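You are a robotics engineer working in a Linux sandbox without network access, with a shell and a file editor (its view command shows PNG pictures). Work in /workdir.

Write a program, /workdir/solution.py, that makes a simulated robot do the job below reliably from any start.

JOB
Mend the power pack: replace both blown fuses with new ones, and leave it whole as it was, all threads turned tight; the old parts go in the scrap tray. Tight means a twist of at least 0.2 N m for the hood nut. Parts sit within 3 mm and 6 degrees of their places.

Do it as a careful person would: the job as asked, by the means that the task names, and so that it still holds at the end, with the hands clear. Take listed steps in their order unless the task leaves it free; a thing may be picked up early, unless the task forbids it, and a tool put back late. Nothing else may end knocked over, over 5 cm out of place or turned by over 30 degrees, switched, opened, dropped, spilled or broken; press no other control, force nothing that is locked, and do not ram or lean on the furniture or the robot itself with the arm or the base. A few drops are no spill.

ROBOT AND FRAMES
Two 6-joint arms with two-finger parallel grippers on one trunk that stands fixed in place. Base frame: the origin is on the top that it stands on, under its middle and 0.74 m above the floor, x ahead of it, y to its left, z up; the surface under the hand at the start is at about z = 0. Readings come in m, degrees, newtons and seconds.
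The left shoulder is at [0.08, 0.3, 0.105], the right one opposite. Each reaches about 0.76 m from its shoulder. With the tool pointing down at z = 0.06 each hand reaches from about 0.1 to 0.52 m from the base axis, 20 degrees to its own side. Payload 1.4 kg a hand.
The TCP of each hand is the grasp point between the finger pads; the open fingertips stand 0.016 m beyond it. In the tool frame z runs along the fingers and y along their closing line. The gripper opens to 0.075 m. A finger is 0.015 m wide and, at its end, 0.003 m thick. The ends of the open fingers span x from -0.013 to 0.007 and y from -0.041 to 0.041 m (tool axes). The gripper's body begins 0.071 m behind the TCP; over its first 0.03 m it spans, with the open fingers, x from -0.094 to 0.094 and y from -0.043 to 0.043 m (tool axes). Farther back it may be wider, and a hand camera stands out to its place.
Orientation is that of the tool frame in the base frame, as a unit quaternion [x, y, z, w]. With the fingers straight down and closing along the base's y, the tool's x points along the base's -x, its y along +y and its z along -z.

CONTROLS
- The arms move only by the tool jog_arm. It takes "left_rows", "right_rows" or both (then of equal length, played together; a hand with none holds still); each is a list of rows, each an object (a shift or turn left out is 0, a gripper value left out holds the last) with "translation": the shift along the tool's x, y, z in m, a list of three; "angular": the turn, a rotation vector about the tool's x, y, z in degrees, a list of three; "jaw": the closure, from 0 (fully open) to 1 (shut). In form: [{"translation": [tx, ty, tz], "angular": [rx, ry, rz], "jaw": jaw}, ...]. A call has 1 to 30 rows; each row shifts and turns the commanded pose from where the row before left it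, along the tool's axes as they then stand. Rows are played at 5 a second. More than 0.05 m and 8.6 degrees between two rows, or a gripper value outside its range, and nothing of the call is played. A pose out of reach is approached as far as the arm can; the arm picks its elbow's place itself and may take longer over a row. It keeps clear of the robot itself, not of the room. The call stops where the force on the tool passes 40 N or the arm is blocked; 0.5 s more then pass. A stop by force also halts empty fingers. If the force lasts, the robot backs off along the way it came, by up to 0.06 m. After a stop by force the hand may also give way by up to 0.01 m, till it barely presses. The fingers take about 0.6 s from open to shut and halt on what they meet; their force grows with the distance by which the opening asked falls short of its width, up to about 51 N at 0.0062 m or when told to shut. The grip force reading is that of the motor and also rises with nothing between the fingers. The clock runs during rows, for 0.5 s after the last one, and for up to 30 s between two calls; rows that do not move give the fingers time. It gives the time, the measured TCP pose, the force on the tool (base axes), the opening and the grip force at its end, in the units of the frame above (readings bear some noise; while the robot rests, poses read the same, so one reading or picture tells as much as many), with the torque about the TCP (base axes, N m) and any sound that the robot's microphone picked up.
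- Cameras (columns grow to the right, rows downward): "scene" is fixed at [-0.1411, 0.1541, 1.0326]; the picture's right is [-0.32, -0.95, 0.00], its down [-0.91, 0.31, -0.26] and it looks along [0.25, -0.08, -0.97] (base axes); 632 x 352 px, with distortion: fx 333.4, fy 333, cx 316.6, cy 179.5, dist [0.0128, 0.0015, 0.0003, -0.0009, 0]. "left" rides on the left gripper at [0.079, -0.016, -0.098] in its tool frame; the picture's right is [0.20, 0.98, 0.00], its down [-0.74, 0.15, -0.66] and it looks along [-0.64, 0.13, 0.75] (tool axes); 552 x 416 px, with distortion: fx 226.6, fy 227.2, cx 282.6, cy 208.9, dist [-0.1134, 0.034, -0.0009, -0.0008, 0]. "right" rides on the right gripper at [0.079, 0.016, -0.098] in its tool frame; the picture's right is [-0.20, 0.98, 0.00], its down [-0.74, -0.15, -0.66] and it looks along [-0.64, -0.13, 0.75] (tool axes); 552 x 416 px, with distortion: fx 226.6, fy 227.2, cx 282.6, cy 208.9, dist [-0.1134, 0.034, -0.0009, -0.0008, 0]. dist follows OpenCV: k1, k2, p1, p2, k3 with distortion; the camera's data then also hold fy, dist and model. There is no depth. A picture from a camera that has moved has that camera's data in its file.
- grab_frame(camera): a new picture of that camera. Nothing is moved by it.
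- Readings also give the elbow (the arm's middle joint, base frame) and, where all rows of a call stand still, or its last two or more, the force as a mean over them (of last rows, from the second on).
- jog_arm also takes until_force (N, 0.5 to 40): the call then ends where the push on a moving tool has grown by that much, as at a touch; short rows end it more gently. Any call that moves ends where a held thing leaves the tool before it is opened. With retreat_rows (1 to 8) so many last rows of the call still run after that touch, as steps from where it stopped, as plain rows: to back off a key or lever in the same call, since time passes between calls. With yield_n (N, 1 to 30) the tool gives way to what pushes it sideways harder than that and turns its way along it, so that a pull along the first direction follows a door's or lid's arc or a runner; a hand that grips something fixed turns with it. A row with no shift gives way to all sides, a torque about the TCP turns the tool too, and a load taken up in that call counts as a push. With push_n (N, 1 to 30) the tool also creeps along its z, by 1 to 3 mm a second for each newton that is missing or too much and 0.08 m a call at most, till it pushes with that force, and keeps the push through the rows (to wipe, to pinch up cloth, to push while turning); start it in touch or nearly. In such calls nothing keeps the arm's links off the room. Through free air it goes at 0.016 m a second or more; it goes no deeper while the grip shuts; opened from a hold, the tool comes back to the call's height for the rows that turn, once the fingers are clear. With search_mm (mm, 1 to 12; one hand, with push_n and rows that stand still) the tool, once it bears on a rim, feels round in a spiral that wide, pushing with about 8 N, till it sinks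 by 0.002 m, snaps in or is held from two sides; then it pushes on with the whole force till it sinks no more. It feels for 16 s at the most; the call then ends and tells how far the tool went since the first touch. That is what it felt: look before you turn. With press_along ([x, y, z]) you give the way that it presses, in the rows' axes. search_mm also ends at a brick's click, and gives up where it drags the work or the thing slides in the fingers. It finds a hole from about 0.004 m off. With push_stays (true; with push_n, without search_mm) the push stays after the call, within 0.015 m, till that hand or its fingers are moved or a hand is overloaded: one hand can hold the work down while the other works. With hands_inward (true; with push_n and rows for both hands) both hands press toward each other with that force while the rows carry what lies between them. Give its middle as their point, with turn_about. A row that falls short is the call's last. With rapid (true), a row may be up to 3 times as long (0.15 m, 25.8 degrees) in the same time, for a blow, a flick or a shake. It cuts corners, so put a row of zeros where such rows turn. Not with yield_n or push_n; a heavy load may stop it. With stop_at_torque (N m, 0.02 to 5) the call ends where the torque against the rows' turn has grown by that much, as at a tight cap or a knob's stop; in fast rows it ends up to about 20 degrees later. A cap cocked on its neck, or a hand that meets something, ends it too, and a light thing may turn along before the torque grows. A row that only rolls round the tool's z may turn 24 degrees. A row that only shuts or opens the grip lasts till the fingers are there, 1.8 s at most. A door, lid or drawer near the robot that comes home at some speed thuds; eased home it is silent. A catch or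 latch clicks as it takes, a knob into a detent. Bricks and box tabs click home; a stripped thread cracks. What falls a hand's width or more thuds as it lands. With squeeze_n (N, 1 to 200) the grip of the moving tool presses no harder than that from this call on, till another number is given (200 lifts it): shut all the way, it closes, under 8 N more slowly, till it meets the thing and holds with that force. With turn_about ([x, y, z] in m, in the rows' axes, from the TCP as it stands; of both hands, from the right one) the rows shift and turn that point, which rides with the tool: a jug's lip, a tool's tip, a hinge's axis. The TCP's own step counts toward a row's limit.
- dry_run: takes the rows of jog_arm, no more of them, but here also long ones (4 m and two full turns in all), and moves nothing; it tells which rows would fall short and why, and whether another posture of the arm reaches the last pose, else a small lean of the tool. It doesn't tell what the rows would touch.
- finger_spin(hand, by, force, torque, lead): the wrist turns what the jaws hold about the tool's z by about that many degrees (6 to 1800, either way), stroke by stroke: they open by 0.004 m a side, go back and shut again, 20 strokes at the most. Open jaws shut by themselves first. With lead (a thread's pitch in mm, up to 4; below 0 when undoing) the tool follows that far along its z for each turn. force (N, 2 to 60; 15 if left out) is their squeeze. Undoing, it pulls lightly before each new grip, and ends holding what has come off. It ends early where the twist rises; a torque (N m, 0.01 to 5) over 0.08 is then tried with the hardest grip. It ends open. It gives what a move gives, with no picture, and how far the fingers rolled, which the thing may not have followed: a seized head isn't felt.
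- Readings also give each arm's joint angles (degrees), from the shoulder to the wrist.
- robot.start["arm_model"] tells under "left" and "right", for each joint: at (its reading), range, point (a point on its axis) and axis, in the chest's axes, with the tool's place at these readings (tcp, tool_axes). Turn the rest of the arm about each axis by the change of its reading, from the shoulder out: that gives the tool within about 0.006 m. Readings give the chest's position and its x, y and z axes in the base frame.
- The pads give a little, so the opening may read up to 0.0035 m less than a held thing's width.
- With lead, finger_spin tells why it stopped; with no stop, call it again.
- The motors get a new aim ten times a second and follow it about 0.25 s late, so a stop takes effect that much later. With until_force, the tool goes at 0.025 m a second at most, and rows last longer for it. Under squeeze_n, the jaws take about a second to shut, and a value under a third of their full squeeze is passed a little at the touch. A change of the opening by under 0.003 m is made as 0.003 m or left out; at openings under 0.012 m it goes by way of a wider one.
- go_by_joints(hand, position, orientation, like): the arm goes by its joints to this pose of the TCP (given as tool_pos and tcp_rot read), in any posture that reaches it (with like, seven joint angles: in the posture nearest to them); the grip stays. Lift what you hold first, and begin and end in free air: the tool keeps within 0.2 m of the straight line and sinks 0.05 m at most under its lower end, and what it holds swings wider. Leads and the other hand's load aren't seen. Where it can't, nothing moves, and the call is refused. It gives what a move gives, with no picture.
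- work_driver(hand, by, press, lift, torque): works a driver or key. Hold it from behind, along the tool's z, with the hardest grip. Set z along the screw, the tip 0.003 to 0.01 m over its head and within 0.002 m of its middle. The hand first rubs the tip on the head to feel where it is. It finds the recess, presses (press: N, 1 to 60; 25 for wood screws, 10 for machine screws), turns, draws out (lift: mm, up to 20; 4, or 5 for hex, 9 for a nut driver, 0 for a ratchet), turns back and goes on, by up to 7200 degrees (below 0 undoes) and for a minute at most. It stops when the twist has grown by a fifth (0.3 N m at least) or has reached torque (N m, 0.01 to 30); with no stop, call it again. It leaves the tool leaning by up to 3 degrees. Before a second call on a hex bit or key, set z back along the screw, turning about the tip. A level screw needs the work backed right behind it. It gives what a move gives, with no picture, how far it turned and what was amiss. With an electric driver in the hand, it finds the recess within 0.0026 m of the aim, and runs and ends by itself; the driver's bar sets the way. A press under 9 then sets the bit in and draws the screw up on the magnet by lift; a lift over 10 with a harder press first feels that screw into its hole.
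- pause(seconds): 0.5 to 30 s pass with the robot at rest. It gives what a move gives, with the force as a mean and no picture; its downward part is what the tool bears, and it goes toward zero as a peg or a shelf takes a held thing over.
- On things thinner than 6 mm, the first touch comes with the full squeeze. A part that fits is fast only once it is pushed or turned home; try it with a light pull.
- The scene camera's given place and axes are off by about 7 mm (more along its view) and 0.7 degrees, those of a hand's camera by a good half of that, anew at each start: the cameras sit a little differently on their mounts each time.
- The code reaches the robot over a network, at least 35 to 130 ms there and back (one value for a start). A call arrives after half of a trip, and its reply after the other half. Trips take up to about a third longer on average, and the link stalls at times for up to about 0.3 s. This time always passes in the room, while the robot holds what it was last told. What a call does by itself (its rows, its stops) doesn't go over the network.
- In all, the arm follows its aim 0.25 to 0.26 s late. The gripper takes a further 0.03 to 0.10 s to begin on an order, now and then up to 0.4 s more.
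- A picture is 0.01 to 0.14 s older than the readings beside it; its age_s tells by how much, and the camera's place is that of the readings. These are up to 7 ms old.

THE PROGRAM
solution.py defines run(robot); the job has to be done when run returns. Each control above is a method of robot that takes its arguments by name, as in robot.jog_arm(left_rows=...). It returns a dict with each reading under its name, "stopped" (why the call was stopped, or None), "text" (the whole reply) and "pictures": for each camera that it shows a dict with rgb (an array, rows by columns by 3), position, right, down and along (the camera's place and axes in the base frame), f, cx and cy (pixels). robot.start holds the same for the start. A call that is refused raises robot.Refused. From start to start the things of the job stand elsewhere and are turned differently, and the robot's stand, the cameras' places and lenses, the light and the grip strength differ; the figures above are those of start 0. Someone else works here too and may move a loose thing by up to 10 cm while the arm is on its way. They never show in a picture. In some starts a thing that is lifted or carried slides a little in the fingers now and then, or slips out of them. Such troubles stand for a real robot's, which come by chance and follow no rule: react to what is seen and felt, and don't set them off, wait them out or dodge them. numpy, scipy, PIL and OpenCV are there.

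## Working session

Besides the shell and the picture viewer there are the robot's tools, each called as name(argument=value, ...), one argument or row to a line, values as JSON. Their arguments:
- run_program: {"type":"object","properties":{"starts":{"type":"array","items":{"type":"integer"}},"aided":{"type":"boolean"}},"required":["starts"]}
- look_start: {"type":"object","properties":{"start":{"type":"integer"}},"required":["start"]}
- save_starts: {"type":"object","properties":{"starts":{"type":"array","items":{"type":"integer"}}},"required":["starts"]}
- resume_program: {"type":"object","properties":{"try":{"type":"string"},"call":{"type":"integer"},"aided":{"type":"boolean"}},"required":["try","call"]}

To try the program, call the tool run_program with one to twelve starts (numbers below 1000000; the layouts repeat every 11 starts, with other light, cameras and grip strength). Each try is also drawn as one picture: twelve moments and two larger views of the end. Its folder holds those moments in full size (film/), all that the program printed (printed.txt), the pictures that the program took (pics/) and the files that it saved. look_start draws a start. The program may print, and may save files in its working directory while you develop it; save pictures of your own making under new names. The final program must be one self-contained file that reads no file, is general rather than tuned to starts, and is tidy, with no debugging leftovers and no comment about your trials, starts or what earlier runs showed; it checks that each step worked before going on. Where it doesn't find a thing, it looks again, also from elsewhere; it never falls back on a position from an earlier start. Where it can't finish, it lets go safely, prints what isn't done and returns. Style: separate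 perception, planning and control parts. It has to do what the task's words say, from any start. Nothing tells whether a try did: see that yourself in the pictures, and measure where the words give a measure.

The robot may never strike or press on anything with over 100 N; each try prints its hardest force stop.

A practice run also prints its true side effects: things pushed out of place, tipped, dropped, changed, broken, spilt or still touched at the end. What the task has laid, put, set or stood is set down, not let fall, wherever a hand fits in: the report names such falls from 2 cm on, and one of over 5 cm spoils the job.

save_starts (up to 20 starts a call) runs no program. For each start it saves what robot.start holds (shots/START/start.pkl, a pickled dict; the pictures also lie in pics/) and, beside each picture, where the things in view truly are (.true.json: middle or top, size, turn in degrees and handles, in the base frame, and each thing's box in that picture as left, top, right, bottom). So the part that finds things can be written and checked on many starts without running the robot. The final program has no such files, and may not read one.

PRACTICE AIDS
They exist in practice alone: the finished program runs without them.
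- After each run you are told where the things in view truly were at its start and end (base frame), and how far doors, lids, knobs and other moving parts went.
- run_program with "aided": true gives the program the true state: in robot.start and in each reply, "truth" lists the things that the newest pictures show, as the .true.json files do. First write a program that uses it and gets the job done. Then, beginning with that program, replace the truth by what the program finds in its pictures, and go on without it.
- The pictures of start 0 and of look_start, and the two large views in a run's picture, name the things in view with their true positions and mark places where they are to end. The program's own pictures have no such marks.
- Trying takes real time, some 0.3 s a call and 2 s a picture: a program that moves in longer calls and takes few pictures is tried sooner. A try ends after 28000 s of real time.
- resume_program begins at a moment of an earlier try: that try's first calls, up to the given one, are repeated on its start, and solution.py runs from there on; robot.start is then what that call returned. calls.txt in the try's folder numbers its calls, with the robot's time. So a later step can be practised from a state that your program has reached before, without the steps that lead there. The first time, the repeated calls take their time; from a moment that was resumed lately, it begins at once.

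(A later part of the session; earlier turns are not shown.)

```bash
cd /workdir && cat src/p4_control.py
```

```text
# ======================================================================================
# Control: one arm, moved in true poses
# ======================================================================================

FULL_OPENING = 0.075
MOST_ROWS = 30


class Trouble(Exception):
    """A step has not worked out."""


class Arm:
    """`read` is the tool's pose as the motors tell it, and `aim` the pose that they are told to hold."""

    def __init__(self, robot, side):
        self.robot, self.side = robot, side
        self.kinematics = Kinematics(side)
        self.held = self.hold = None  # the thing in the fingers and its pose in the tool frame
        self.is_square = False  # whether it can be mounted from this hold
        self.is_shut = False
        self.sounds = []
        self.take(robot.start)
        self.aim = self.read
        picture = robot.start["pictures"][side]
        self.mount = calibrate_mount(picture, self.opening, inverse(self.read) @ stated_camera_pose(picture))
        self.tint = camera_tint(picture, self.opening, self.mount)

    @property
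    def pose(self):
        return self.kinematics.true_pose(self.read)

    def take(self, reply):
        self.read = frame(reply[f"{self.side}_tool_pos"], Rotation.from_quat(reply[f"{self.side}_tcp_rot"]).as_matrix())
        self.opening = reply[f"{self.side}_grip_width"]
        self.sounds.append(str(reply.get("heard", "")))
        if self.held is not None:
            self.held.pose = self.pose @ self.hold

    def look(self):
        view = View(self.robot.grab_frame(camera=self.side)["pictures"][self.side], self.pose @ self.mount, self.tint)
        view.block(apply(self.pose, corners) for corners in hand_parts(self.opening))
        return view

    def rows(self, aims):
        steps = (inverse(last) @ aim for last, aim in zip([self.aim] + aims, aims))
        return [{"translation": step[:3, 3].tolist(), "angular": turn_between(np.eye(4), step).tolist()} for step in steps]

    def play(self, aims, opening=None, **options):
        """Sends the motors through these aims. Returns whether that went to its end."""
        for first in range(0, len(aims), MOST_ROWS):
            part = aims[first:first + MOST_ROWS]
            rows = self.rows(part)
            if opening is not None:
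                rows[0]["jaw"], self.is_shut = 1 - opening / FULL_OPENING, opening == 0
            reply = self.robot.jog_arm(**{f"{self.side}_rows": rows}, **options)
            self.take(reply)
            self.aim = self.read if reply["stopped"] else part[-1]
            if self.held is not None and "left the tool" in str(reply["stopped"]):
                lost = self.held
                lost.place = self.held = None
                raise Trouble(f"the {lost.kind} slipped out of the fingers")
            if reply["stopped"]:
                return False
        return True

    def relax(self):
        """With nothing pressing on the tool, the aim can be no farther from it than the joints' friction allows."""
        shift = np.clip(self.aim[:3, 3] - self.read[:3, 3], -0.0015, 0.0015)
        self.aim = turned(shifted(self.read, shift), np.clip(turn_between(self.read, self.aim), -0.3, 0.3))

    def press(self, goal, step=0.004, turn_step=7.0, **options):
        """Aims along a straight line, whatever is in the way. Returns whether nothing stopped the move."""
        if goal is None:
            raise Trouble(f"the {self.side} hand doesn't reach that far")
        return self.play(straight_line(self.aim, self.kinematics.read_pose(goal), step, turn_step), **options)

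    def move(self, goal, step=0.015, **options):
        """Goes along a straight line through free air."""
        if not self.press(goal, step, **options):
            raise Trouble(f"the {self.side} hand met something")
        self.relax()

    def settle(self, goal, tolerance=0.0007):
        """Corrects the aim till the tool has come to the goal."""
        wanted = self.kinematics.read_pose(goal)
        for _ in range(5):
            self.relax()
            shift, rotation = wanted[:3, 3] - self.read[:3, 3], turn_between(self.read, wanted)
            if np.abs(shift * [1, 1, 0.6]).max() < tolerance and np.abs(rotation).max() < 0.5:
                break
            self.play(straight_line(self.aim, turned(shifted(self.aim, 0.8 * shift), 0.7 * rotation), 0.015))
        self.relax()

    def reach(self, goal, tolerance=0.0007):
        """Goes a short way, slowly and exactly."""
        self.move(goal, step=0.008)
        self.settle(goal, tolerance)

    def follows(self, way):
        """How many of these poses the robot can follow without meeting itself."""
        picked = range(len(way) - 1, -1, -(len(way) // MOST_ROWS + 1))[::-1]
        rows = self.rows([self.kinematics.read_pose(way[index]) for index in picked])
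        short = re.search(r"fall short\D*(\d+)", self.robot.dry_run(**{f"{self.side}_rows": rows})["text"])
        return len(way) if short is None else picked[int(short.group(1)) - 1]

    def go(self, goal, world, opening=None, then=()):
        """Travels to the goal clear of all that is known, if there is a way and it can go on from there through `then`."""
        points = hand_points(max(self.opening, opening or 0))
        if self.held is not None:
            points = np.vstack([points, apply(self.hold, underside(self.held))])
        obstacles = [TABLE] + world.obstacles(without=[self.held])
        for room in (ROOM, ROOM / 2, ROOM / 5):
            for way in itertools.islice(WayFinder(self.kinematics, self.pose, goal, points, obstacles, room).ways(), 5):
                followed = self.follows(way + list(then))
                if followed == len(way) + len(then):
                    if not self.play([self.kinematics.read_pose(pose) for pose in way], opening):
                        raise Trouble(f"the {self.side} hand was stopped on its way")
                    self.relax()
                    return True
                if followed >= len(way) or np.linalg.norm(way[followed][:3, 3] - goal[:3, 3]) < 0.03:
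                    return False
        return False

    def leave_start(self):
        """Swings out to the side before drawing back, since something tall may stand right under the hand."""
        kinematics = self.kinematics
        joints, bearing = kinematics.joints(self.pose), min(-kinematics.sign * kinematics.bearing(self.pose), HOME[0])
        self.release(0.02)
        self.play(joint_line(kinematics, joints, np.array([bearing, *joints[1:]])))
        self.move(station(kinematics, bearing, *HOME[1:]), step=0.02)

    def back_off(self, distance):
        goal = backed_off(self.kinematics, self.pose, distance)
        if goal is not None:
            self.move(goal, step=0.01)

    def touch(self, goal):
        """Comes down toward a goal in steps till the tool stops following, and stays there lightly.
        Returns how far above the goal that is."""
        self.press(shifted(goal, 0.003 * Z))
        for depth in (0.002, 0.007, 0.012, 0.017):
            before = self.pose[2, 3]
            self.press(shifted(goal, -depth * Z))
            if before - self.pose[2, 3] < 0.0022 and self.read[2, 3] - self.aim[2, 3] > 0.004:
                break
        self.stop_pressing()
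        return self.pose[2, 3] - goal[2, 3]

    def stop_pressing(self):
        if self.aim is not self.read:
            self.play(straight_line(self.aim, self.read, 0.01))

    def grip(self, squeeze=200):
        """Shuts the fingers and returns how wide the thing between them reads."""
        self.play([self.aim], opening=0.0, squeeze_n=squeeze)
        self.relax()
        return self.opening

    def carry(self, thing, hold, square=True):
        self.held, self.hold, self.is_square = thing, hold, square
        thing.place, thing.pose = "hand", self.pose @ hold

    def release(self, opening, place=None):
        """Opens the fingers; what they held is then at this place."""
        if self.held is not None:
            self.held.place, self.held = place, None
        self.play([self.aim], opening=opening)
        self.relax()

    def heard(self, sound):
        """Whether there was such a sound since this was last asked."""
        sounds, self.sounds = self.sounds, []
        return any(sound in text for text in sounds)

    def twist(self):
        """How far the tool lags behind its aim about the vertical, which grows with the torque."""
        return turn_between(self.read, self.aim)[2]


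def check_width(arm, width, what):
    """The pads give a little, so a thing reads somewhat thinner than it is."""
    if not width - 0.004 < arm.opening < width + 0.0015:
        raise Trouble(f"the fingers didn't shut on the {what}")


class NutWork:
    """Turns a nut on its stud, stroke by stroke. The nut's pose follows the thread."""

    OPENING, SQUEEZE, DEPTH = 0.04, 30, 0.012
    TIGHT_LAG = 2.9  # beyond the lag of free turning; the wrist gives about 7 degrees per N m

    def __init__(self, arm, nut, middle):
        self.arm, self.nut = arm, nut
        self.low, self.high = stroke_range(arm.kinematics, middle)
        self.axis, self.height = middle[:2].copy(), middle[2]
        self.hold = frame(self.DEPTH * Z, turn(180 * X))

    @property
    def yaw(self):
        middle = (self.low + self.high) / 2
        return middle + wrapped(yaw_of(self.arm.pose) - 180 - middle)

    def tool(self, yaw, above=0.0):
        return level((*self.axis, self.height + above), yaw + 180) @ inverse(self.hold)

    def swing(self, to, above, **options):
        yaws = np.linspace(self.yaw, to, 2 + int(abs(to - self.yaw) / 18))[1:]
        return self.arm.play([self.arm.kinematics.read_pose(self.tool(yaw, above)) for yaw in yaws], rapid=True, **options)

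    def stroke(self, to, above=0.0, **options):
        """Turns the gripped nut. Returns by how many turns, and whether that went to its end."""
        start = self.yaw
        done = self.swing(to, above, **options)
        turns = (self.yaw - start) / 360
        self.height = np.clip(self.height + turns * THREAD_PITCH, NUT_SEATED, NUT_FREE)
        self.nut.pose = level((*self.axis, self.height))
        return abs(turns), done

    def regrip(self, yaw, squeeze):
        self.arm.release(self.OPENING, "pack")
        self.hold = frame(self.DEPTH * Z, turn(180 * X))
        self.swing(yaw, 0.001)
        self.arm.settle(self.tool(yaw, 0.001), tolerance=0.0012)
        self.arm.grip(squeeze)
        check_width(self.arm, 2 * NUT_RADIUS, "nut")

    def comes_up(self):
        """Pulls lightly at the gripped nut."""
        start = self.arm.pose
        self.arm.press(shifted(start, 0.011 * Z))
        if self.arm.pose[2, 3] - start[2, 3] > 0.0055:
            return True
        self.arm.press(start)
        return False

    def undo(self):
        """Ends with the nut in the fingers, just over the stud."""
        turned_by = 0.0
        while turned_by < 10:
            self.regrip(self.low, self.SQUEEZE)
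            turned_by += self.stroke(self.high, 0.001)[0]
            if self.height > NUT_FREE - 0.001 and self.comes_up():
                return self.arm.carry(self.nut, self.hold)
        raise Trouble("the nut doesn't come off")

    def start_thread(self):
        """Sets the held nut over the stud's tip, feeling around for it if it doesn't drop on at once."""
        arm, yaw, stud = self.arm, self.yaw, self.axis
        self.hold = arm.hold
        rings = [(0, 0)] + [(0.0013, angle) for angle in range(0, 360, 60)] + [(0.0026, angle) for angle in range(0, 360, 30)]
        for radius, angle in rings:
            self.axis = stud + radius * heading(angle)[:2]
            arm.settle(self.tool(yaw, 0.009), tolerance=0.0005)
            arm.press(self.tool(yaw, -0.005), step=0.003)
            if arm.pose[2, 3] < self.tool(yaw, 0.0025)[2, 3]:
                self.axis = (stud + self.axis) / 2
                arm.held, self.nut.place = None, "pack"
                return
            arm.move(self.tool(yaw, 0.009))
        raise Trouble("the nut doesn't go onto its stud")

    def tighten(self, free_lag):
        """Turns the nut on in small steps with the hardest grip. Returns whether that made it tight."""
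        self.regrip(self.yaw + 30 * ((self.high - self.yaw) // 30), 200)
        start, most = self.yaw, 0.0
        for step in range(1, 17):
            self.arm.press(self.tool(start - 4 * step))
            most = max(most, -self.arm.twist() - free_lag)
            if most > self.TIGHT_LAG or step > 8 and most < 0.8:
                break
        return most > 0.75 * self.TIGHT_LAG

    def do_up(self):
        """Runs the gripped nut down and tightens it. Returns whether it got as far as its seat."""
        turned_by, lags = 0.0, []
        while turned_by < 9:
            turns, free = self.stroke(self.low, -0.003 if turned_by < 1.5 else -0.0005, stop_at_torque=0.15)
            turned_by += turns
            lag = -self.arm.twist()
            if free and lag < 1.5 + min(lags, default=lag):
                lags.append(lag)
            elif self.tighten(np.median(lags or [0.6])):
                self.arm.release(self.OPENING)
                return self.height < NUT_SEATED + 1.5 * THREAD_PITCH
            self.regrip(self.high, self.SQUEEZE)
        raise Trouble("the nut doesn't get tight")


class ClipWork:
    """Takes a fuse out of its clips or puts one in. `along` counts toward the hand's camera."""

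    OPENING, DIP, PUSH, LEAN = 0.024, -0.001, 0.009, 9
    HOLD = frame((-0.001, 0, FINGERTIP - FUSE_RADIUS), turn(180 * X))

    def __init__(self, arm, seat):
        self.arm, self.seat = arm, facing(arm.kinematics, seat)

    @classmethod
    def suits(cls, hold):
        """Whether the fingers fit between the clips with the fuse held like this."""
        return abs(hold[0, 3] - cls.HOLD[0, 3]) < 0.0019

    def tool(self, along=0.0, up=0.0, lean=0.0, roll=0.0):
        hold = self.HOLD if self.arm.held is None else self.arm.hold
        return self.seat @ frame((along, 0, up), turn(roll * X) @ turn(lean * Y)) @ inverse(hold)

    def rise(self):
        """How far the hand is above where it holds a seated fuse."""
        return self.arm.pose[2, 3] - self.tool()[2, 3]

    def pull(self, fuse):
        arm = self.arm
        arm.move(self.tool(), step=0.005)
        arm.settle(self.tool(), tolerance=0.001)
        arm.grip()
        check_width(arm, 2 * FUSE_RADIUS, fuse.kind)
        hold = frame((inverse(arm.pose) @ self.seat)[:3, 3] * [1, 0, 1], turn(180 * X))
        for up in (0.028, 0.038, 0.048):
            arm.press(within_reach(arm.kinematics, self.tool(up=up)), step=0.005)
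            if self.rise() > up - 0.008:
                check_width(arm, 2 * FUSE_RADIUS, fuse.kind)
                arm.relax()
                return arm.carry(fuse, hold)
        arm.press(self.tool())
        raise Trouble("the fuse doesn't come out")

    def ready(self, along=DIP):
        """The pose from which a held fuse goes in."""
        return self.tool(along, 0.014, self.LEAN)

    def along(self):
        return (inverse(self.seat) @ self.arm.held.pose)[0, 3]

    def lay_on(self, along):
        """Dips the near end onto its clip and rocks it under a push, so that it creeps against the end stop.
        Then lowers the far end. Returns whether both ends have come to lie between the stops."""
        arm = self.arm
        arm.press(self.tool(along, 0.003, self.LEAN), step=0.003)
        dipped = self.rise()
        arm.press(self.tool(self.PUSH, dipped - 0.0005, self.LEAN), step=0.003)
        rocking = (self.tool(self.PUSH, dipped - 0.001, self.LEAN, roll) for roll in (3, 6, 3, 0, -3, -6, -3, 0) * 4)
        arm.play([arm.kinematics.read_pose(pose) for pose in rocking])
        if self.along() > 0.0045:
            return False
        arm.press(self.tool(self.PUSH, dipped - 0.005), step=0.003, turn_step=3)
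        return self.along() < 0.0045 and self.rise() < dipped + 0.0005

    def push_in(self):
        """Lays the fuse on its clips and presses it home."""
        arm = self.arm
        for along in (self.DIP, self.DIP - 0.002, self.DIP):
            arm.settle(self.ready(along))
            if self.lay_on(along):
                arm.heard("snap")
                for depth in (0.022, 0.032):
                    arm.press(self.tool(0.004, -depth))
                    arm.press(self.tool(0, -0.002), step=0.01)
                    if arm.heard("snap") and self.rise() < 0.004 or self.rise() < 0.001:
                        return
                break
            arm.move(self.ready(self.along()), step=0.005)
        arm.move(self.ready(), step=0.005)
        raise Trouble("the fuse doesn't go into its clips")
```

```bash
cd /workdir && sed -n 1,260p src/p5_job.py
```

```text
# ======================================================================================
# The job
# ======================================================================================

ATTEMPTS = 8
HOOD_LIFT, HOOD_CARRY = 0.063, 0.085  # to where it is just off the studs, and well clear of them
OBSTRUCTED = 0.0125  # a touch this far above a surface is not the surface
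NUT_SEATS = [frame((*stud[:2], NUT_SEATED)) for stud in STUDS]
FUSE_SEATS = [frame(holder) for holder in HOLDERS]


class Job:
    def __init__(self, robot):
        self.robot = robot
        self.arms = [Arm(robot, side) for side in ("left", "right")]
        self.hood = Thing("hood")
        self.nuts, self.blown, self.new = ([Thing(kind), Thing(kind)] for kind in ("nut", "blown fuse", "new fuse"))
        self.world = World(things=[self.hood, *self.nuts, *self.blown, *self.new])
        self.views = []  # of the first look round
        self.tours = 0

    def steps(self):
        """All that is to be done, as (what, how, with which thing)."""
        def twice(what, how, things):
            return [(what.format(which), how, thing) for which, thing in zip(("first", "second"), things)]

        return [("draw the hands back", self.draw_back),
                ("find the pack", self.find_pack),
                ("find the tray and the new fuses", self.map_table),
                *twice("take the {} nut off", self.remove_nut, self.nuts),
                ("take the hood off", self.open_pack),
                *twice("put the {} blown fuse in the tray", self.scrap_fuse, self.blown),
                *twice("fit the {} new fuse", self.fit_fuse, self.new),
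                ("put the hood back", self.fit_hood),
                *twice("screw the {} nut tight", self.fit_nut, self.nuts)]

    def attempt(self, what, how, *things):
        """Does one step, starting it afresh from wherever things are after a trouble. Returns whether it got done."""
        for failures in range(ATTEMPTS):
            try:
                if failures:
                    self.get_clear()
                how(*things)
                return True
            except (Trouble, self.robot.Refused) as trouble:
                print(f"Trying to {what}: {trouble}.")
        return False

    # ---- moving ----------------------------------------------------------------------

    def arm_of(self, kinematics):
        return next(arm for arm in self.arms if arm.kinematics is kinematics)

    def arm_near(self, pose):
        return min(self.arms, key=lambda arm: apart(pose, frame(arm.kinematics.base)))

    def withdraw(self, arm):
        home = station(arm.kinematics, *HOME)
        if apart(arm.pose, home) > 0.03 and not arm.go(home, self.world):
            raise Trouble(f"the {arm.side} hand finds no way back")

    def try_to_go(self, arm, goal, opening=None, then=()):
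        """Takes one hand to a goal, with the other one out of its way. Returns whether there was a way."""
        if goal is None:
            return False
        self.withdraw(next(other for other in self.arms if other is not arm))
        return arm.go(goal, self.world, opening, then)

    def hover(self, arm, tool, height, opening=None):
        """Takes a hand to above a pose on the pack."""
        if not self.try_to_go(arm, within_reach(arm.kinematics, shifted(tool, height * Z)), opening):
            raise Trouble(f"the {arm.side} hand finds no way to the pack")

    def get_clear(self):
        """Lets go of what is mounted and lifts the hands out of where they were at work."""
        for arm in self.arms:
            arm.stop_pressing()
            if arm.is_shut and arm.held is None:
                arm.release(arm.opening + 0.012)
            rise = min(HOOD_CARRY, (HOOD_GRIP_HEIGHT + HOOD_CARRY if arm.held is self.hood else LOOKOUT_HEIGHT) - arm.pose[2, 3])
            if rise > 0.01:
                arm.move(within_reach(arm.kinematics, shifted(arm.pose, rise * Z)), step=0.008)

    def draw_back(self):
        for arm in self.arms:
            arm.leave_start()

    def finish(self):
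        for arm in self.arms:
            if arm.held is not None:
                self.park(arm)
            self.withdraw(arm)

    def let_go(self):
        """Lowers what is still held onto whatever is under it."""
        for arm in self.arms:
            if arm.held is not None:
                arm.press(shifted(arm.pose, (HEIGHT_AT_REST[arm.held.kind] - arm.held.pose[2, 3] - 0.007) * Z), until_force=6)
                arm.stop_pressing()
                arm.release(arm.opening + 0.012)
                arm.back_off(0.05)

    # ---- looking ---------------------------------------------------------------------

    def find_pack(self):
        """Looks round, finds the pack and measures the joints' offsets on it."""
        shots, sightings = [], []
        aside = (0, 12, -12, 22, -22)[self.tours % 5]
        self.tours += 1
        for arm, (bearing, radius, spin) in itertools.product(self.arms, TOUR):
            if self.try_to_go(arm, station(arm.kinematics, bearing + aside / 2, radius, spin - aside), FULL_OPENING):
                shots.append((arm, arm.read, arm.look()))
        pack = find_pack([view for _, _, view in shots])
        if pack is None:
            raise Trouble("the pack is not in sight")
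        self.note_closed_pack(pack)
        self.note_table([view for _, _, view in shots])
        for arm in reversed(self.arms):
            for pose in pack_lookouts(arm.kinematics, pack):
                if self.try_to_go(arm, pose):
                    shots.append((arm, arm.read, arm.look()))
                    hood = find_hood(shots[-1][2], pack, radius=0.05)
                    if hood is not None:
                        sightings.append((arm.kinematics, arm.read, inverse(hood) @ arm.pose))
            if sum(kinematics is arm.kinematics for kinematics, _, _ in sightings) < 2:
                raise Trouble(f"the {arm.side} camera doesn't make out the hood")
        self.note_closed_pack(calibrate_joints(sightings, pack))
        for arm, read, view in shots:
            view.pose = arm.kinematics.true_pose(read) @ arm.mount
        self.views = [view for _, _, view in shots]

    def note_closed_pack(self, pose):
        """Its front is taken to face the robot till it is open. The hood's x points away from the arm that lifts it."""
        world = self.world
        world.pack = aligned(pose, level((0, 0, 0), -90))
        world.mount(self.hood, inverse(world.pack) @ facing(self.arm_near(pose).kinematics, pose) @ HALF_TURN)
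        for nut, seat in zip(self.nuts, NUT_SEATS):
            world.mount(nut, seat)

    def note_table(self, views):
        world = self.world
        world.leaflet = None
        world.table = TableMap([view.behind(world.screens()) for view in views])
        world.leaflet = world.table.find_leaflet()

    def map_table(self):
        world = self.world
        self.note_table(self.views)
        score, rest = max((find_slab(view.behind(world.screens()), woodenness, REST_HALF, REST_BASE, view.eye, 0.2)
                           for view in self.views), key=lambda found: found[0])
        world.rest = rest if score > 0.72 else None
        if not world.sees_tray(self.views):
            self.search(world.pack, "tray", world.sees_tray)
        for fuse in self.new:
            fuse.pose = world.pack
            if not world.sees(fuse, self.views):
                self.search_for(fuse)

    def search(self, near, what, sees):
        """Looks over the table with both hands' cameras, beginning near a pose, till a view shows what is sought."""
        for kinematics, pose in lookouts([arm.kinematics for arm in self.arms], near):
            arm = self.arm_of(kinematics)
            if self.try_to_go(arm, pose) and sees([arm.look()]):
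                return
        raise Trouble(f"the {what} is nowhere to be seen")

    def search_for(self, thing):
        thing.place = None
        self.search(thing.pose, thing.kind, lambda views: self.world.sees(thing, views))

    def look_at_pack(self, arm):
        """A view, and the pack's pose as this arm has it in this posture. The hand stays where it is."""
        world, known, start = self.world, self.world.pack, arm.pose
        for by in (0, 0.015 * Z, 0.02 * (Z + X), 0.02 * (Z - X)):
            if np.any(by):
                arm.move(within_reach(arm.kinematics, shifted(start, by)))
            view = arm.look()
            pose = world.sight_pack(view)
            if pose is None:
                pose = world.sight_pack(view, far=True)
            if pose is not None:
                break
        else:
            self.get_clear()
            self.search(known, "pack", lambda views: world.sight_pack(views[0], far=True) is not None)
            raise Trouble(f"the {arm.side} camera didn't make out the pack")
        if apart(pose, known) > 0.015:
            raise Trouble("the pack has been moved")
        if np.any(by):
            arm.move(start)
        return view, pose

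    def slide_of_held(self, arm, view):
        """Measures where the held thing is in the fingers. Returns by how much that has changed."""
        thing = arm.held
        along_pads = np.abs(arm.hold[0, :3].round())
        if thing.kind == "hood":
            pose = find_hood(view, thing.pose, radius=0.015, turns=4)
            shows = pose is not None
        elif thing.kind == "new fuse" and along_pads[0]:
            pose, shows = fit_rims(view, thing.pose)
        else:
            pose, share = best_fit(view, thing.kind, thing.pose, (*0.003 * along_pads, 0, 0, 0), along_pads)
            shows = share > 0.33
        if not shows:
            return np.inf
        slide = np.linalg.norm(pose[:3, 3] - thing.pose[:3, 3])
        arm.carry(thing, inverse(arm.pose) @ pose, arm.is_square)
        return slide

    # ---- picking up and setting down -------------------------------------------------

    def approach(self, thing, arms):
        """Takes a hand to just short of a loose thing, for the best grasp that can be reached: if possible with one
        of these arms, and unlike those that have failed."""
        def cost_of(plan):
            cost, kinematics, grasp = plan
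            return cost + 100 * (self.arm_of(kinematics) not in arms) + 8 * thing.tried.count((kinematics, grasp.yaw))

        plans = plan_grasps(self.world, thing, [arm.kinematics for arm in self.arms])
        for _ in range(min(len(plans), 40)):
            plans.sort(key=cost_of)
            _, kinematics, grasp = plans.pop(0)
            thing.tried.append((kinematics, grasp.yaw))
            arm, tool = self.arm_of(kinematics), grasp.tool(thing)
            if self.try_to_go(arm, backed_off(kinematics, tool, 0.05), grasp.opening, then=[tool]):
                return arm, grasp
        thing.place = None
        raise Trouble(f"no hand gets at the {thing.kind}")

    def close_in(self, arm, grasp, thing, tolerance):
        """Comes down on a thing in stages, looking at each. Returns whether it is still where the grasp was planned."""
        planned = thing.pose
        for distance in (0.025, 0.01, None):
            view = arm.look()
            if not self.world.sees(thing, [view], 0.13) and not self.world.hides(view, thing):
                thing.place = None
                return False
            if np.linalg.norm(thing.pose[:3, 3] - planned[:3, 3]) > tolerance or np.linalg.norm(turn_between(planned, thing.pose)) > 15:
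                return False
            if distance is not None:
                arm.reach(grasp.tool(thing) @ frame(-distance * Z))
        return True

    def touch_down(self, arm, grasp, thing):
        """Feels for the surface under a thing. If that is higher or lower than thought, so is the thing on its line of sight."""
        sight = apply(arm.pose, arm.mount[:3, 3]) - thing.pose[:3, 3]
        for again in (False, True, True):
            if again:
                arm.reach(shifted(grasp.tool(thing), (0.01 + grasp.standoff) * Z))
            rise = arm.touch(shifted(grasp.tool(thing), grasp.standoff * Z))
            thing.pose = shifted(thing.pose, sight * rise / sight[2])
            if abs(rise) < 0.003:
                break
        arm.settle(shifted(grasp.tool(thing), grasp.standoff * Z))

    def pick_up(self, thing, arms):
        """Picks up a loose thing, with one of these arms if they can. Returns the arm."""
        for failures in range(ATTEMPTS):
            if thing.place is None:
```

```bash
cd /workdir && sed -n 261,510p src/p5_job.py; cat src/x_job.py; cat src/dev_wrap.py
```

```text
                self.search_for(thing)
            if thing.place == "pack":
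                raise Trouble(f"the {thing.kind} sits on the pack")
            arm, grasp = self.approach(thing, arms)
            if self.close_in(arm, grasp, thing, 0.006 + 0.003 * failures):
                break
            arm.back_off(0.04)
        else:
            raise Trouble(f"the {thing.kind} isn't where it was seen")
        if thing.kind == "hood":
            arm.move(grasp.tool(thing))
        else:
            self.touch_down(arm, grasp, thing)
            if grasp.roll:  # so that the hand sinks as its lower finger slides in
                arm.press(shifted(arm.pose, -(grasp.standoff + 0.002) * Z))
        self.take_hold(arm, grasp, thing)
        thing.tried.clear()
        arm.back_off(0.04)
        return arm

    def take_hold(self, arm, grasp, thing):
        arm.grip(NutWork.SQUEEZE if thing.kind == "nut" else 200)
        check_width(arm, grasp.width, thing.kind)
        arm.carry(thing, grasp.hold(thing, arm.pose), grasp.is_square(thing.kind))
        self.slide_of_held(arm, arm.look())
        if thing.kind == "new fuse":
            arm.is_square &= ClipWork.suits(arm.hold)

    def set_down(self, arm, places, surface, still_there=lambda: True):
        """Sets the held thing down at the best of these places, unless a last look from above speaks against it."""
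        thing, world = arm.held, self.world
        opening = arm.opening + 0.012
        for tool in plan_set_downs(world, arm.kinematics, thing, arm.hold, opening, places)[:30]:
            if self.try_to_go(arm, backed_off(arm.kinematics, tool, 0.05), then=[tool]):
                break
        else:
            raise Trouble(f"there is no place for the {thing.kind}")
        if not still_there():
            return
        arm.move(shifted(tool, 0.012 * Z))
        if arm.touch(tool) > OBSTRUCTED:
            raise Trouble(f"something is in the way of the {thing.kind}")
        arm.press(shifted(arm.pose, 0.002 * Z))  # so that the fingers don't drag the surface along as they open
        arm.release(opening, surface)
        thing.pose = levelled(thing.pose, world.surfaces()[surface][0][2, 3] + HEIGHT_AT_REST[thing.kind])
        thing.spots.append(thing.pose)
        arm.back_off(0.05)
        if not world.sees(thing, [arm.look()], 0.13):
            self.search_for(thing)

    def park(self, arm, taker=None):
        """Sets the held thing down on the table, within reach of the arm that is to take it from there."""
        world, lifter = self.world, self.arm_near(self.world.pack).kinematics
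        for_hood = table_places(world, self.hood, lifter, lifter)[:1] if self.hood.place == "pack" else []
        keep_free = [part for _, pose in for_hood for part in boxes_of(Thing("hood", pose))]
        self.set_down(arm, table_places(world, arm.held, arm.kinematics, (taker or arm).kinematics, keep_free), "table")

    def fetch(self, thing, arms, square=True):
        """Gets a loose thing into one of these hands, by way of the table if the first grasp won't do. Returns the arm."""
        for _ in range(ATTEMPTS):
            arm = next((arm for arm in self.arms if arm.held is thing), None) or self.pick_up(thing, arms)
            if arm in arms and (arm.is_square or not square):
                return arm
            self.park(arm, arm if arm in arms else arms[0])
        raise Trouble(f"there is no good grasp of the {thing.kind}")

    def put_aside(self, thing, arm):
        for _ in range(ATTEMPTS):
            if thing.place == "table":
                return
            self.park(self.fetch(thing, [arm], square=False))
        raise Trouble(f"the {thing.kind} doesn't stay on the table")

    # ---- taking the pack apart -------------------------------------------------------

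    def remove_nut(self, nut):
        arm = self.arm_near(self.world.pack @ nut.seat)
        if nut.place == "pack":
            self.get_round_nut(arm, nut).undo()
            arm.back_off(0.02)
        self.put_aside(nut, arm)

    def get_round_nut(self, arm, nut):
        """Brings the open fingers down on both sides of a nut on its stud."""
        yaw = yaw_over_stud(arm.kinematics, self.world.pack, nut.pose)
        self.hover(arm, NutWork(arm, nut, nut.pose[:3, 3]).tool(yaw), 0.025, NutWork.OPENING)
        view, pack = self.look_at_pack(arm)
        pose, share = fit_shape(view, "nut", pack @ inverse(self.world.pack) @ nut.pose, ON_THE_LEVEL)
        if share < 0.4:
            nut.place = None
            raise Trouble("the nut isn't on its stud")
        nut.pose = levelled(pose, nut.pose[2, 3])
        work = NutWork(arm, nut, nut.pose[:3, 3])
        arm.move(work.tool(yaw, 0.002), step=0.008)
        return work

    def remove_hood(self):
        """Ends with a look at the open pack from where the hood is held over it, and returns that."""
        hood, world = self.hood, self.world
        arm = self.arm_near(world.pack)
        if hood.place == "pack":
            self.hover(arm, HOOD_GRASP.tool(hood), 0.03, HOOD_GRASP.opening)
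            hood.pose = self.look_at_pack(arm)[1] @ hood.seat
            arm.reach(HOOD_GRASP.tool(hood), tolerance=0.001)
            self.take_hold(arm, HOOD_GRASP, hood)
            arm.move(shifted(arm.pose, HOOD_LIFT * Z), step=0.007)
            arm.move(within_reach(arm.kinematics, shifted(arm.pose, (HOOD_CARRY - HOOD_LIFT) * Z)))
            self.slide_of_held(arm, arm.look())
        self.put_aside(hood, arm)
        self.hover(arm, HOOD_GRASP.tool(Thing("hood", world.pack @ hood.seat)), 0.045, FULL_OPENING)
        return self.look_at_pack(arm)

    def open_pack(self):
        """The clips tell which side is the pack's front."""
        view, pack = self.remove_hood()
        if clips_seen(view, pack @ HALF_TURN) > clips_seen(view, pack):
            self.world.turn_pack_round()
        for fuse, seat in zip(self.blown, FUSE_SEATS):
            self.world.mount(fuse, seat)

    def scrap_fuse(self, fuse):
        world = self.world
        arm = self.arm_near(world.tray)
        if fuse.place == "pack":
            self.pull_fuse(arm, fuse)
        for _ in range(ATTEMPTS):
            if fuse.place == "tray":
                return
            self.fetch(fuse, [arm], square=False)
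            self.set_down(arm, tray_places(world, fuse), "tray", lambda: self.tray_unmoved(arm))
        raise Trouble("the blown fuse doesn't get into the tray")

    def pull_fuse(self, arm, fuse):
        self.hover(arm, ClipWork(arm, fuse.pose).tool(), 0.03, ClipWork.OPENING)
        arm.reach(ClipWork(arm, self.look_at_pack(arm)[1] @ fuse.seat).tool(up=0.013))
        ClipWork(arm, self.look_at_pack(arm)[1] @ fuse.seat).pull(fuse)

    def tray_unmoved(self, arm):
        known = self.world.tray
        if not self.world.sees_tray([arm.look()]):
            self.search(known, "tray", self.world.sees_tray)
            return False
        return apart(known, self.world.tray) < 0.008 and np.linalg.norm(turn_between(known, self.world.tray)) < 10

    # ---- putting it together again ---------------------------------------------------

    def fit_fuse(self, fuse):
        world = self.world
        if fuse.place != "pack":
            arm = self.fetch(fuse, self.arms)
            fuse.seat = min(world.free_seats(FUSE_SEATS, fuse), key=lambda seat: apart(world.pack @ seat, frame(arm.kinematics.base)))
            self.insert_fuse(arm, fuse)
        else:
            arm = self.arm_near(fuse.pose)
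            self.hover(arm, ClipWork(arm, fuse.pose).tool(), 0.03, ClipWork.OPENING)
        view, pack = self.look_at_pack(arm)
        if not shows_new_fuse(view, pack @ fuse.seat):
            fuse.place = None
            raise Trouble("the new fuse isn't in its holder")

    def insert_fuse(self, arm, fuse):
        self.hover(arm, ClipWork(arm, self.world.pack @ fuse.seat).ready(), 0.02)
        for _ in range(2):
            view, pack = self.look_at_pack(arm)
            if 0.002 < self.slide_of_held(arm, view) < np.inf:
                arm.is_square = False
                raise Trouble("the fuse has slid in the fingers")
            work = ClipWork(arm, pack @ fuse.seat)
            arm.reach(work.ready())
        arm.is_square = False  # a push that fails twists it in the fingers
        work.push_in()
        arm.release(work.OPENING)
        self.world.mount(fuse, fuse.seat)
        arm.back_off(0.025)

    def fit_hood(self):
        hood = self.hood
        arm = self.arm_near(self.world.pack)
        seat = self.remove_hood()[1] @ hood.seat
        seat = levelled(seat, seat[2, 3])
        self.fetch(hood, [arm])
        self.hover(arm, seat @ inverse(arm.hold), HOOD_CARRY)
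        for radius, angle in [(0, 0)] + [(0.002, angle) for angle in range(0, 360, 60)]:
            for height in (HOOD_LIFT, 0.017)[radius > 0:]:
                if self.slide_of_held(arm, arm.look()) == np.inf:
                    raise Trouble("the hood can't be made out in the fingers")
                tool = shifted(seat, radius * heading(angle)) @ inverse(arm.hold)
                arm.reach(shifted(tool, height * Z))
            arm.press(shifted(tool, -0.004 * Z))
            if arm.pose[2, 3] < tool[2, 3] + 0.003:
                break
        else:
            raise Trouble("the hood doesn't go over the studs")
        arm.stop_pressing()
        arm.release(HOOD_GRASP.opening)
        self.world.mount(hood, hood.seat)
        arm.back_off(0.04)
        seen = self.look_at_pack(arm)[1]
        if seen[2, 3] - seat[2, 3] > 0.003 or tilt_of(seen) > 3:
            raise Trouble("the hood doesn't sit flat")

    def fit_nut(self, nut):
        arm = self.arm_near(self.world.pack @ nut.seat)
        if nut.place == "pack":
            work = self.get_round_nut(arm, nut)
            work.regrip(work.high, work.SQUEEZE)
        else:
            work = self.set_on_stud(arm, nut)
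        if not work.do_up():
            work.undo()
            raise Trouble("the nut jammed short of its seat")
        arm.back_off(0.025)

    def set_on_stud(self, arm, nut):
        world = self.world
        self.fetch(nut, [arm])
        seat = min(world.free_seats(NUT_SEATS, nut), key=lambda seat: apart(seat, nut.seat))
        on_stud = levelled(world.pack @ seat, NUT_FREE)
        tool = level(on_stud[:3, 3], yaw_over_stud(arm.kinematics, world.pack, on_stud) + 180) @ inverse(arm.hold)
        self.hover(arm, tool, 0.03)
        view, pack = self.look_at_pack(arm)
        if self.slide_of_held(arm, view) > 0.0012:
            arm.is_square = False
            raise Trouble("the nut has slid in the fingers")
        stud = levelled(seat, STUD_TOP)
        tip, share = fit_shape(view, "stud", pack @ stud, (0.0015, 0.0015, 0, 0, 0, 0), reaches=(3, 2, 1.5))
        stud = inverse(pack) @ tip if share > 0.4 else stud
        arm.move(shifted(tool, 0.012 * Z), step=0.008)
        tip = self.look_at_pack(arm)[1] @ stud
        work = NutWork(arm, nut, tip[:3, 3] + (NUT_FREE - STUD_TOP) * Z)
        work.start_thread()
        return work


def run(robot):
    job = Job(robot)
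    steps = job.steps()
    while steps and job.attempt(*steps[0]):
        steps.pop(0)
    if not job.attempt("get the hands clear", job.finish):
        job.attempt("let go", job.let_go)
    print("Not done: " + "; ".join(step[0] for step in steps) if steps else "The power pack is mended.")
ATTEMPTS = 5
_print = print


def print(*a):
    log("   PRINT", *a)
    _print(f"#{CALLS[0]}", *a)


RESUME = None
LAST = 99
_fs, _bf = fit_shape, best_fit


def best_fit(view, kind, guess, *a, **k):
    import sys
    out = _bf(view, kind, guess, *a, **k)
    if not sys._getframe(1).f_code.co_name.startswith(("<", "find_small")):
        log("   best_fit", kind, "moved", ((inverse(guess) @ out[0])[:3, 3] * 1e3).round(1), "%.2f" % out[1])
    return out


def fit_shape(view, kind, guess, *a, **k):
    import sys
    out = _fs(view, kind, guess, *a, **k)
    if not sys._getframe(1).f_code.co_name.startswith(("<", "find_small")):
        log("   fit_shape", kind, "moved", ((inverse(guess) @ out[0])[:3, 3] * 1e3).round(1), "%.2f" % out[1])
    return out


_fr = fit_rims


def fit_rims(view, guess):
    import sys
    out = _fr(view, guess)
    if not sys._getframe(1).f_code.co_name.startswith(("<", "find_small")):
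        log("   best_fit new fuse", "moved", ((inverse(guess) @ out[0])[:3, 3] * 1e3).round(1), "%d" % out[1])
    return out


traced(Job, "slide_of_held", lambda o: "%.1f" % (o * 1e3))
traced(NutWork, "do_up")
traced(ClipWork, "push_in")
_sees = World.sees


def sees(self, thing, views, radius=None):
    ok = _sees(self, thing, views, radius)
    log("   sees", thing.kind, ok, thing.place, P(thing.pose))
    return ok


World.sees = sees
traced(World, "sees_tray")
traced(Job, "approach", lambda o: (o[0].side, o[1]))
_detour = WayFinder.detour


def detour(self):
    t = time.process_time()
    way = _detour(self)
    log("   detour room %.0f" % (self.step * 1e3 - 10), way and len(way), "%.1fs" % (time.process_time() - t))
    return way


WayFinder.detour = detour
_press = Arm.press


def press(self, goal, *a, **k):
    import sys
    out = _press(self, goal, *a, **k)
    f = sys._getframe(1)
    if f.f_code.co_name in ("lay_on", "push_in"):
        w = f.f_locals["self"]
        log("   clip along %.1f lateral %.1f rise %.1f" % (*(inverse(w.seat) @ self.held.pose)[:2, 3] * 1e3, w.rise() * 1e3))
    return out


Arm.press = press
traced(Arm, "touch", lambda o: "%.1f" % (o * 1e3))


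def show_truth():
    if TRUTH[0]:
        log("   TRUTH", *["%s%s%s/%s" % (o["name"].replace("power pack ", "").replace(" ", ""), [round(x * 1e3) for x in o["centre"]], o["yaw"], o["tilt"])
                          for o in TRUTH[0] if "centre" in o and "leaflet" not in o["name"]])


def run(robot):
    robot = Proxy(robot)
    first = 0
    if RESUME:
        job, first, CALLS[0] = load_state(RESUME, robot)
    else:
        job = Job(robot)
    try:
        for i, (what, how, *things) in enumerate(job.steps()):
            if i < first:
                continue
            if i > LAST:
                return
            views, job.views = job.views, job.views if i < 3 else []
            dump_state((job, i, CALLS[0]), f"step{i}_{CALLS[0]}.p")
            job.views = views
            STEP_START[0] = CALLS[0]
            log("=====", i, what, "call", CALLS[0])
            ok = job.attempt(what, how, *things)
            log("   time", robot.last.get("t"))
            show_truth()
            if not ok:
                print("FAILED", i, what)
                return
        job.attempt("finish", job.finish)
        print("done", CALLS[0])
    except Exception:
        print("step", i, traceback.format_exc()[-300:])


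# ---------------------------------------------------------------- development wrapper
import glob, os, pickle, time, traceback
np.set_printoptions(precision=4, suppress=True, linewidth=200)
CALLS = [0]
TRUTH = [None]
STEP_START = [0]


def log(*a):
    with open("log.txt", "a") as f:
        f.write(" ".join(map(str, a)) + "\n")


def P(pose):
    if pose is None:
        return "None"
    return "(%.1f %.1f %.1f | yaw %.1f tilt %.1f)" % (*(pose[:3, 3] * 1e3), yaw_of(pose), min(tilt_of(pose), 180 - tilt_of(pose)))


class Proxy:
    def __init__(self, robot):
        self._r = robot
        self.start, self.Refused = robot.start, robot.Refused
        TRUTH[0] = robot.start.get("truth")

    def __getattr__(self, name):
        def call(**kw):
            r = getattr(self._r, name)(**kw)
            CALLS[0] += 1
            STEP_START[0] += name == "dry_run"
            if CALLS[0] > STEP_START[0] + 260:
                raise RuntimeError("too many calls in this step")
            self.last = r
            if r.get("truth") is not None:
                TRUTH[0] = r["truth"]
            if name == "dry_run" and "fall short" in r["text"]:
                log("   dry:", r["text"][:110])
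            return r
        return call


_play, _look = Arm.play, Arm.look


def play(self, aims, opening=None, **options):
    import sys
    names, f = [], sys._getframe(1)
    while f is not None and len(names) < 4:
        if not f.f_code.co_name.startswith(("<", "_wrapped")):
            names.append(f.f_code.co_name)
        f = f.f_back
    try:
        return _play(self, aims, opening, **options)
    finally:
        r, s = self.robot.last, self.side
        f1 = lambda v: " ".join("%.1f" % x for x in v)
        p = self.pose
        log(f"#{CALLS[0]} {s[0]} {'<'.join(names[:3])} {len(aims)} ({f1(p[:3, 3] * 1e3)} y{wrapped(yaw_of(p) - 180):.0f} t{180 - tilt_of(p):.1f}) lag", f1((aims[-1][:3, 3] - self.read[:3, 3]) * 1e3),
            "/ %.1f" % turn_between(self.read, aims[-1])[2], "Fz", r[s + "_force"][2], "Tz", r[s + "_ft_torque"][2], "w%.1f g%.0f" % (self.opening * 1e3, r[s + "_grasp_force"]),
            r["stopped"] or "", r.get("heard", ""))


def look(self):
    import sys
    view = _look(self)
    r = self.robot.last
    tag = sys._getframe(1).f_code.co_name
    view.truth, view.name = r.get("truth"), f"{CALLS[0]:03d}_{self.side[0]}_{tag}"
    pickle.dump({"pic": r["pictures"][self.side], "truth": r.get("truth"), "side": self.side, "read": self.read, "mount": self.mount,
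                 "offsets": self.kinematics.offsets.copy(), "opening": self.opening, "tint": self.tint, "pose": self.pose,
                 "held": None if self.held is None else self.held.kind, "hold": self.hold}, open(view.name + ".pkl", "wb"))
    log("   look", view.name)
    return view


Arm.play, Arm.look = play, look


def traced(owner, name, show=lambda out: out):
    inner = owner[name] if isinstance(owner, dict) else getattr(owner, name)

    def _wrapped(*a, **k):
        t = time.process_time()
        out = inner(*a, **k)
        log(f"   {name} ->", show(out), "%.2fs" % (time.process_time() - t))
        return out
    if isinstance(owner, dict):
        owner[name] = _wrapped
    else:
        setattr(owner, name, _wrapped)


for _n in ("find_hood", "find_board", "calibrate_joints"):
    traced(globals(), _n, P)


def dump_state(state, name):
    class Out(pickle.Pickler):
        def persistent_id(self, o):
            if isinstance(o, Proxy):
                return "robot"
            if isinstance(o, type) and globals().get(o.__name__) is o and o.__module__ == Proxy.__module__:
                return o.__name__
    with open(name, "wb") as f:
        Out(f).dump(state)


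def load_state(name, robot):
    class In(pickle.Unpickler):
        def persistent_load(self, key):
            return robot if key == "robot" else globals()[key]
    return In(open(name, "rb")).load()
```

```bash
cd /workdir/src && cat /workdir/tmp/ed.py && awk 'length > 120 {print FILENAME": "FNR": "length}' p[0-9]_*.py | wc -l && grep -n "read_pose" p[0-9]_*.py
```

```text
def sub(f, a, b, n=1):
    f='/workdir/src/'+f; s=open(f).read(); assert s.count(a)==n, (f, a, s.count(a)); open(f,'w').write(s.replace(a,b))
def between(f, a, b, new):
    f='/workdir/src/'+f; s=open(f).read(); assert s.count(a)==1, (f,a,s.count(a)); i=s.index(a); j=s.index(b,i); open(f,'w').write(s[:i]+new+s[j:])
P1,P2,P3,P4,P5='p1_geometry.py','p2_perception.py','p3_planning.py','p4_control.py','p5_job.py'
61
p1_geometry.py:144:    def read_pose(self, true):
p4_control.py:76:        return self.play(straight_line(self.aim, self.kinematics.read_pose(goal), step, turn_step), **options)
p4_control.py:86:        wanted = self.kinematics.read_pose(goal)
p4_control.py:103:        rows = self.rows([self.kinematics.read_pose(way[index]) for index in picked])
p4_control.py:117:                    if not self.play([self.kinematics.read_pose(pose) for pose in way], opening):
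p4_control.py:209:        return self.arm.play([self.arm.kinematics.read_pose(self.tool(yaw, above)) for yaw in yaws], rapid=True, **options)
p4_control.py:343:        arm.play([arm.kinematics.read_pose(pose) for pose in rocking])
```

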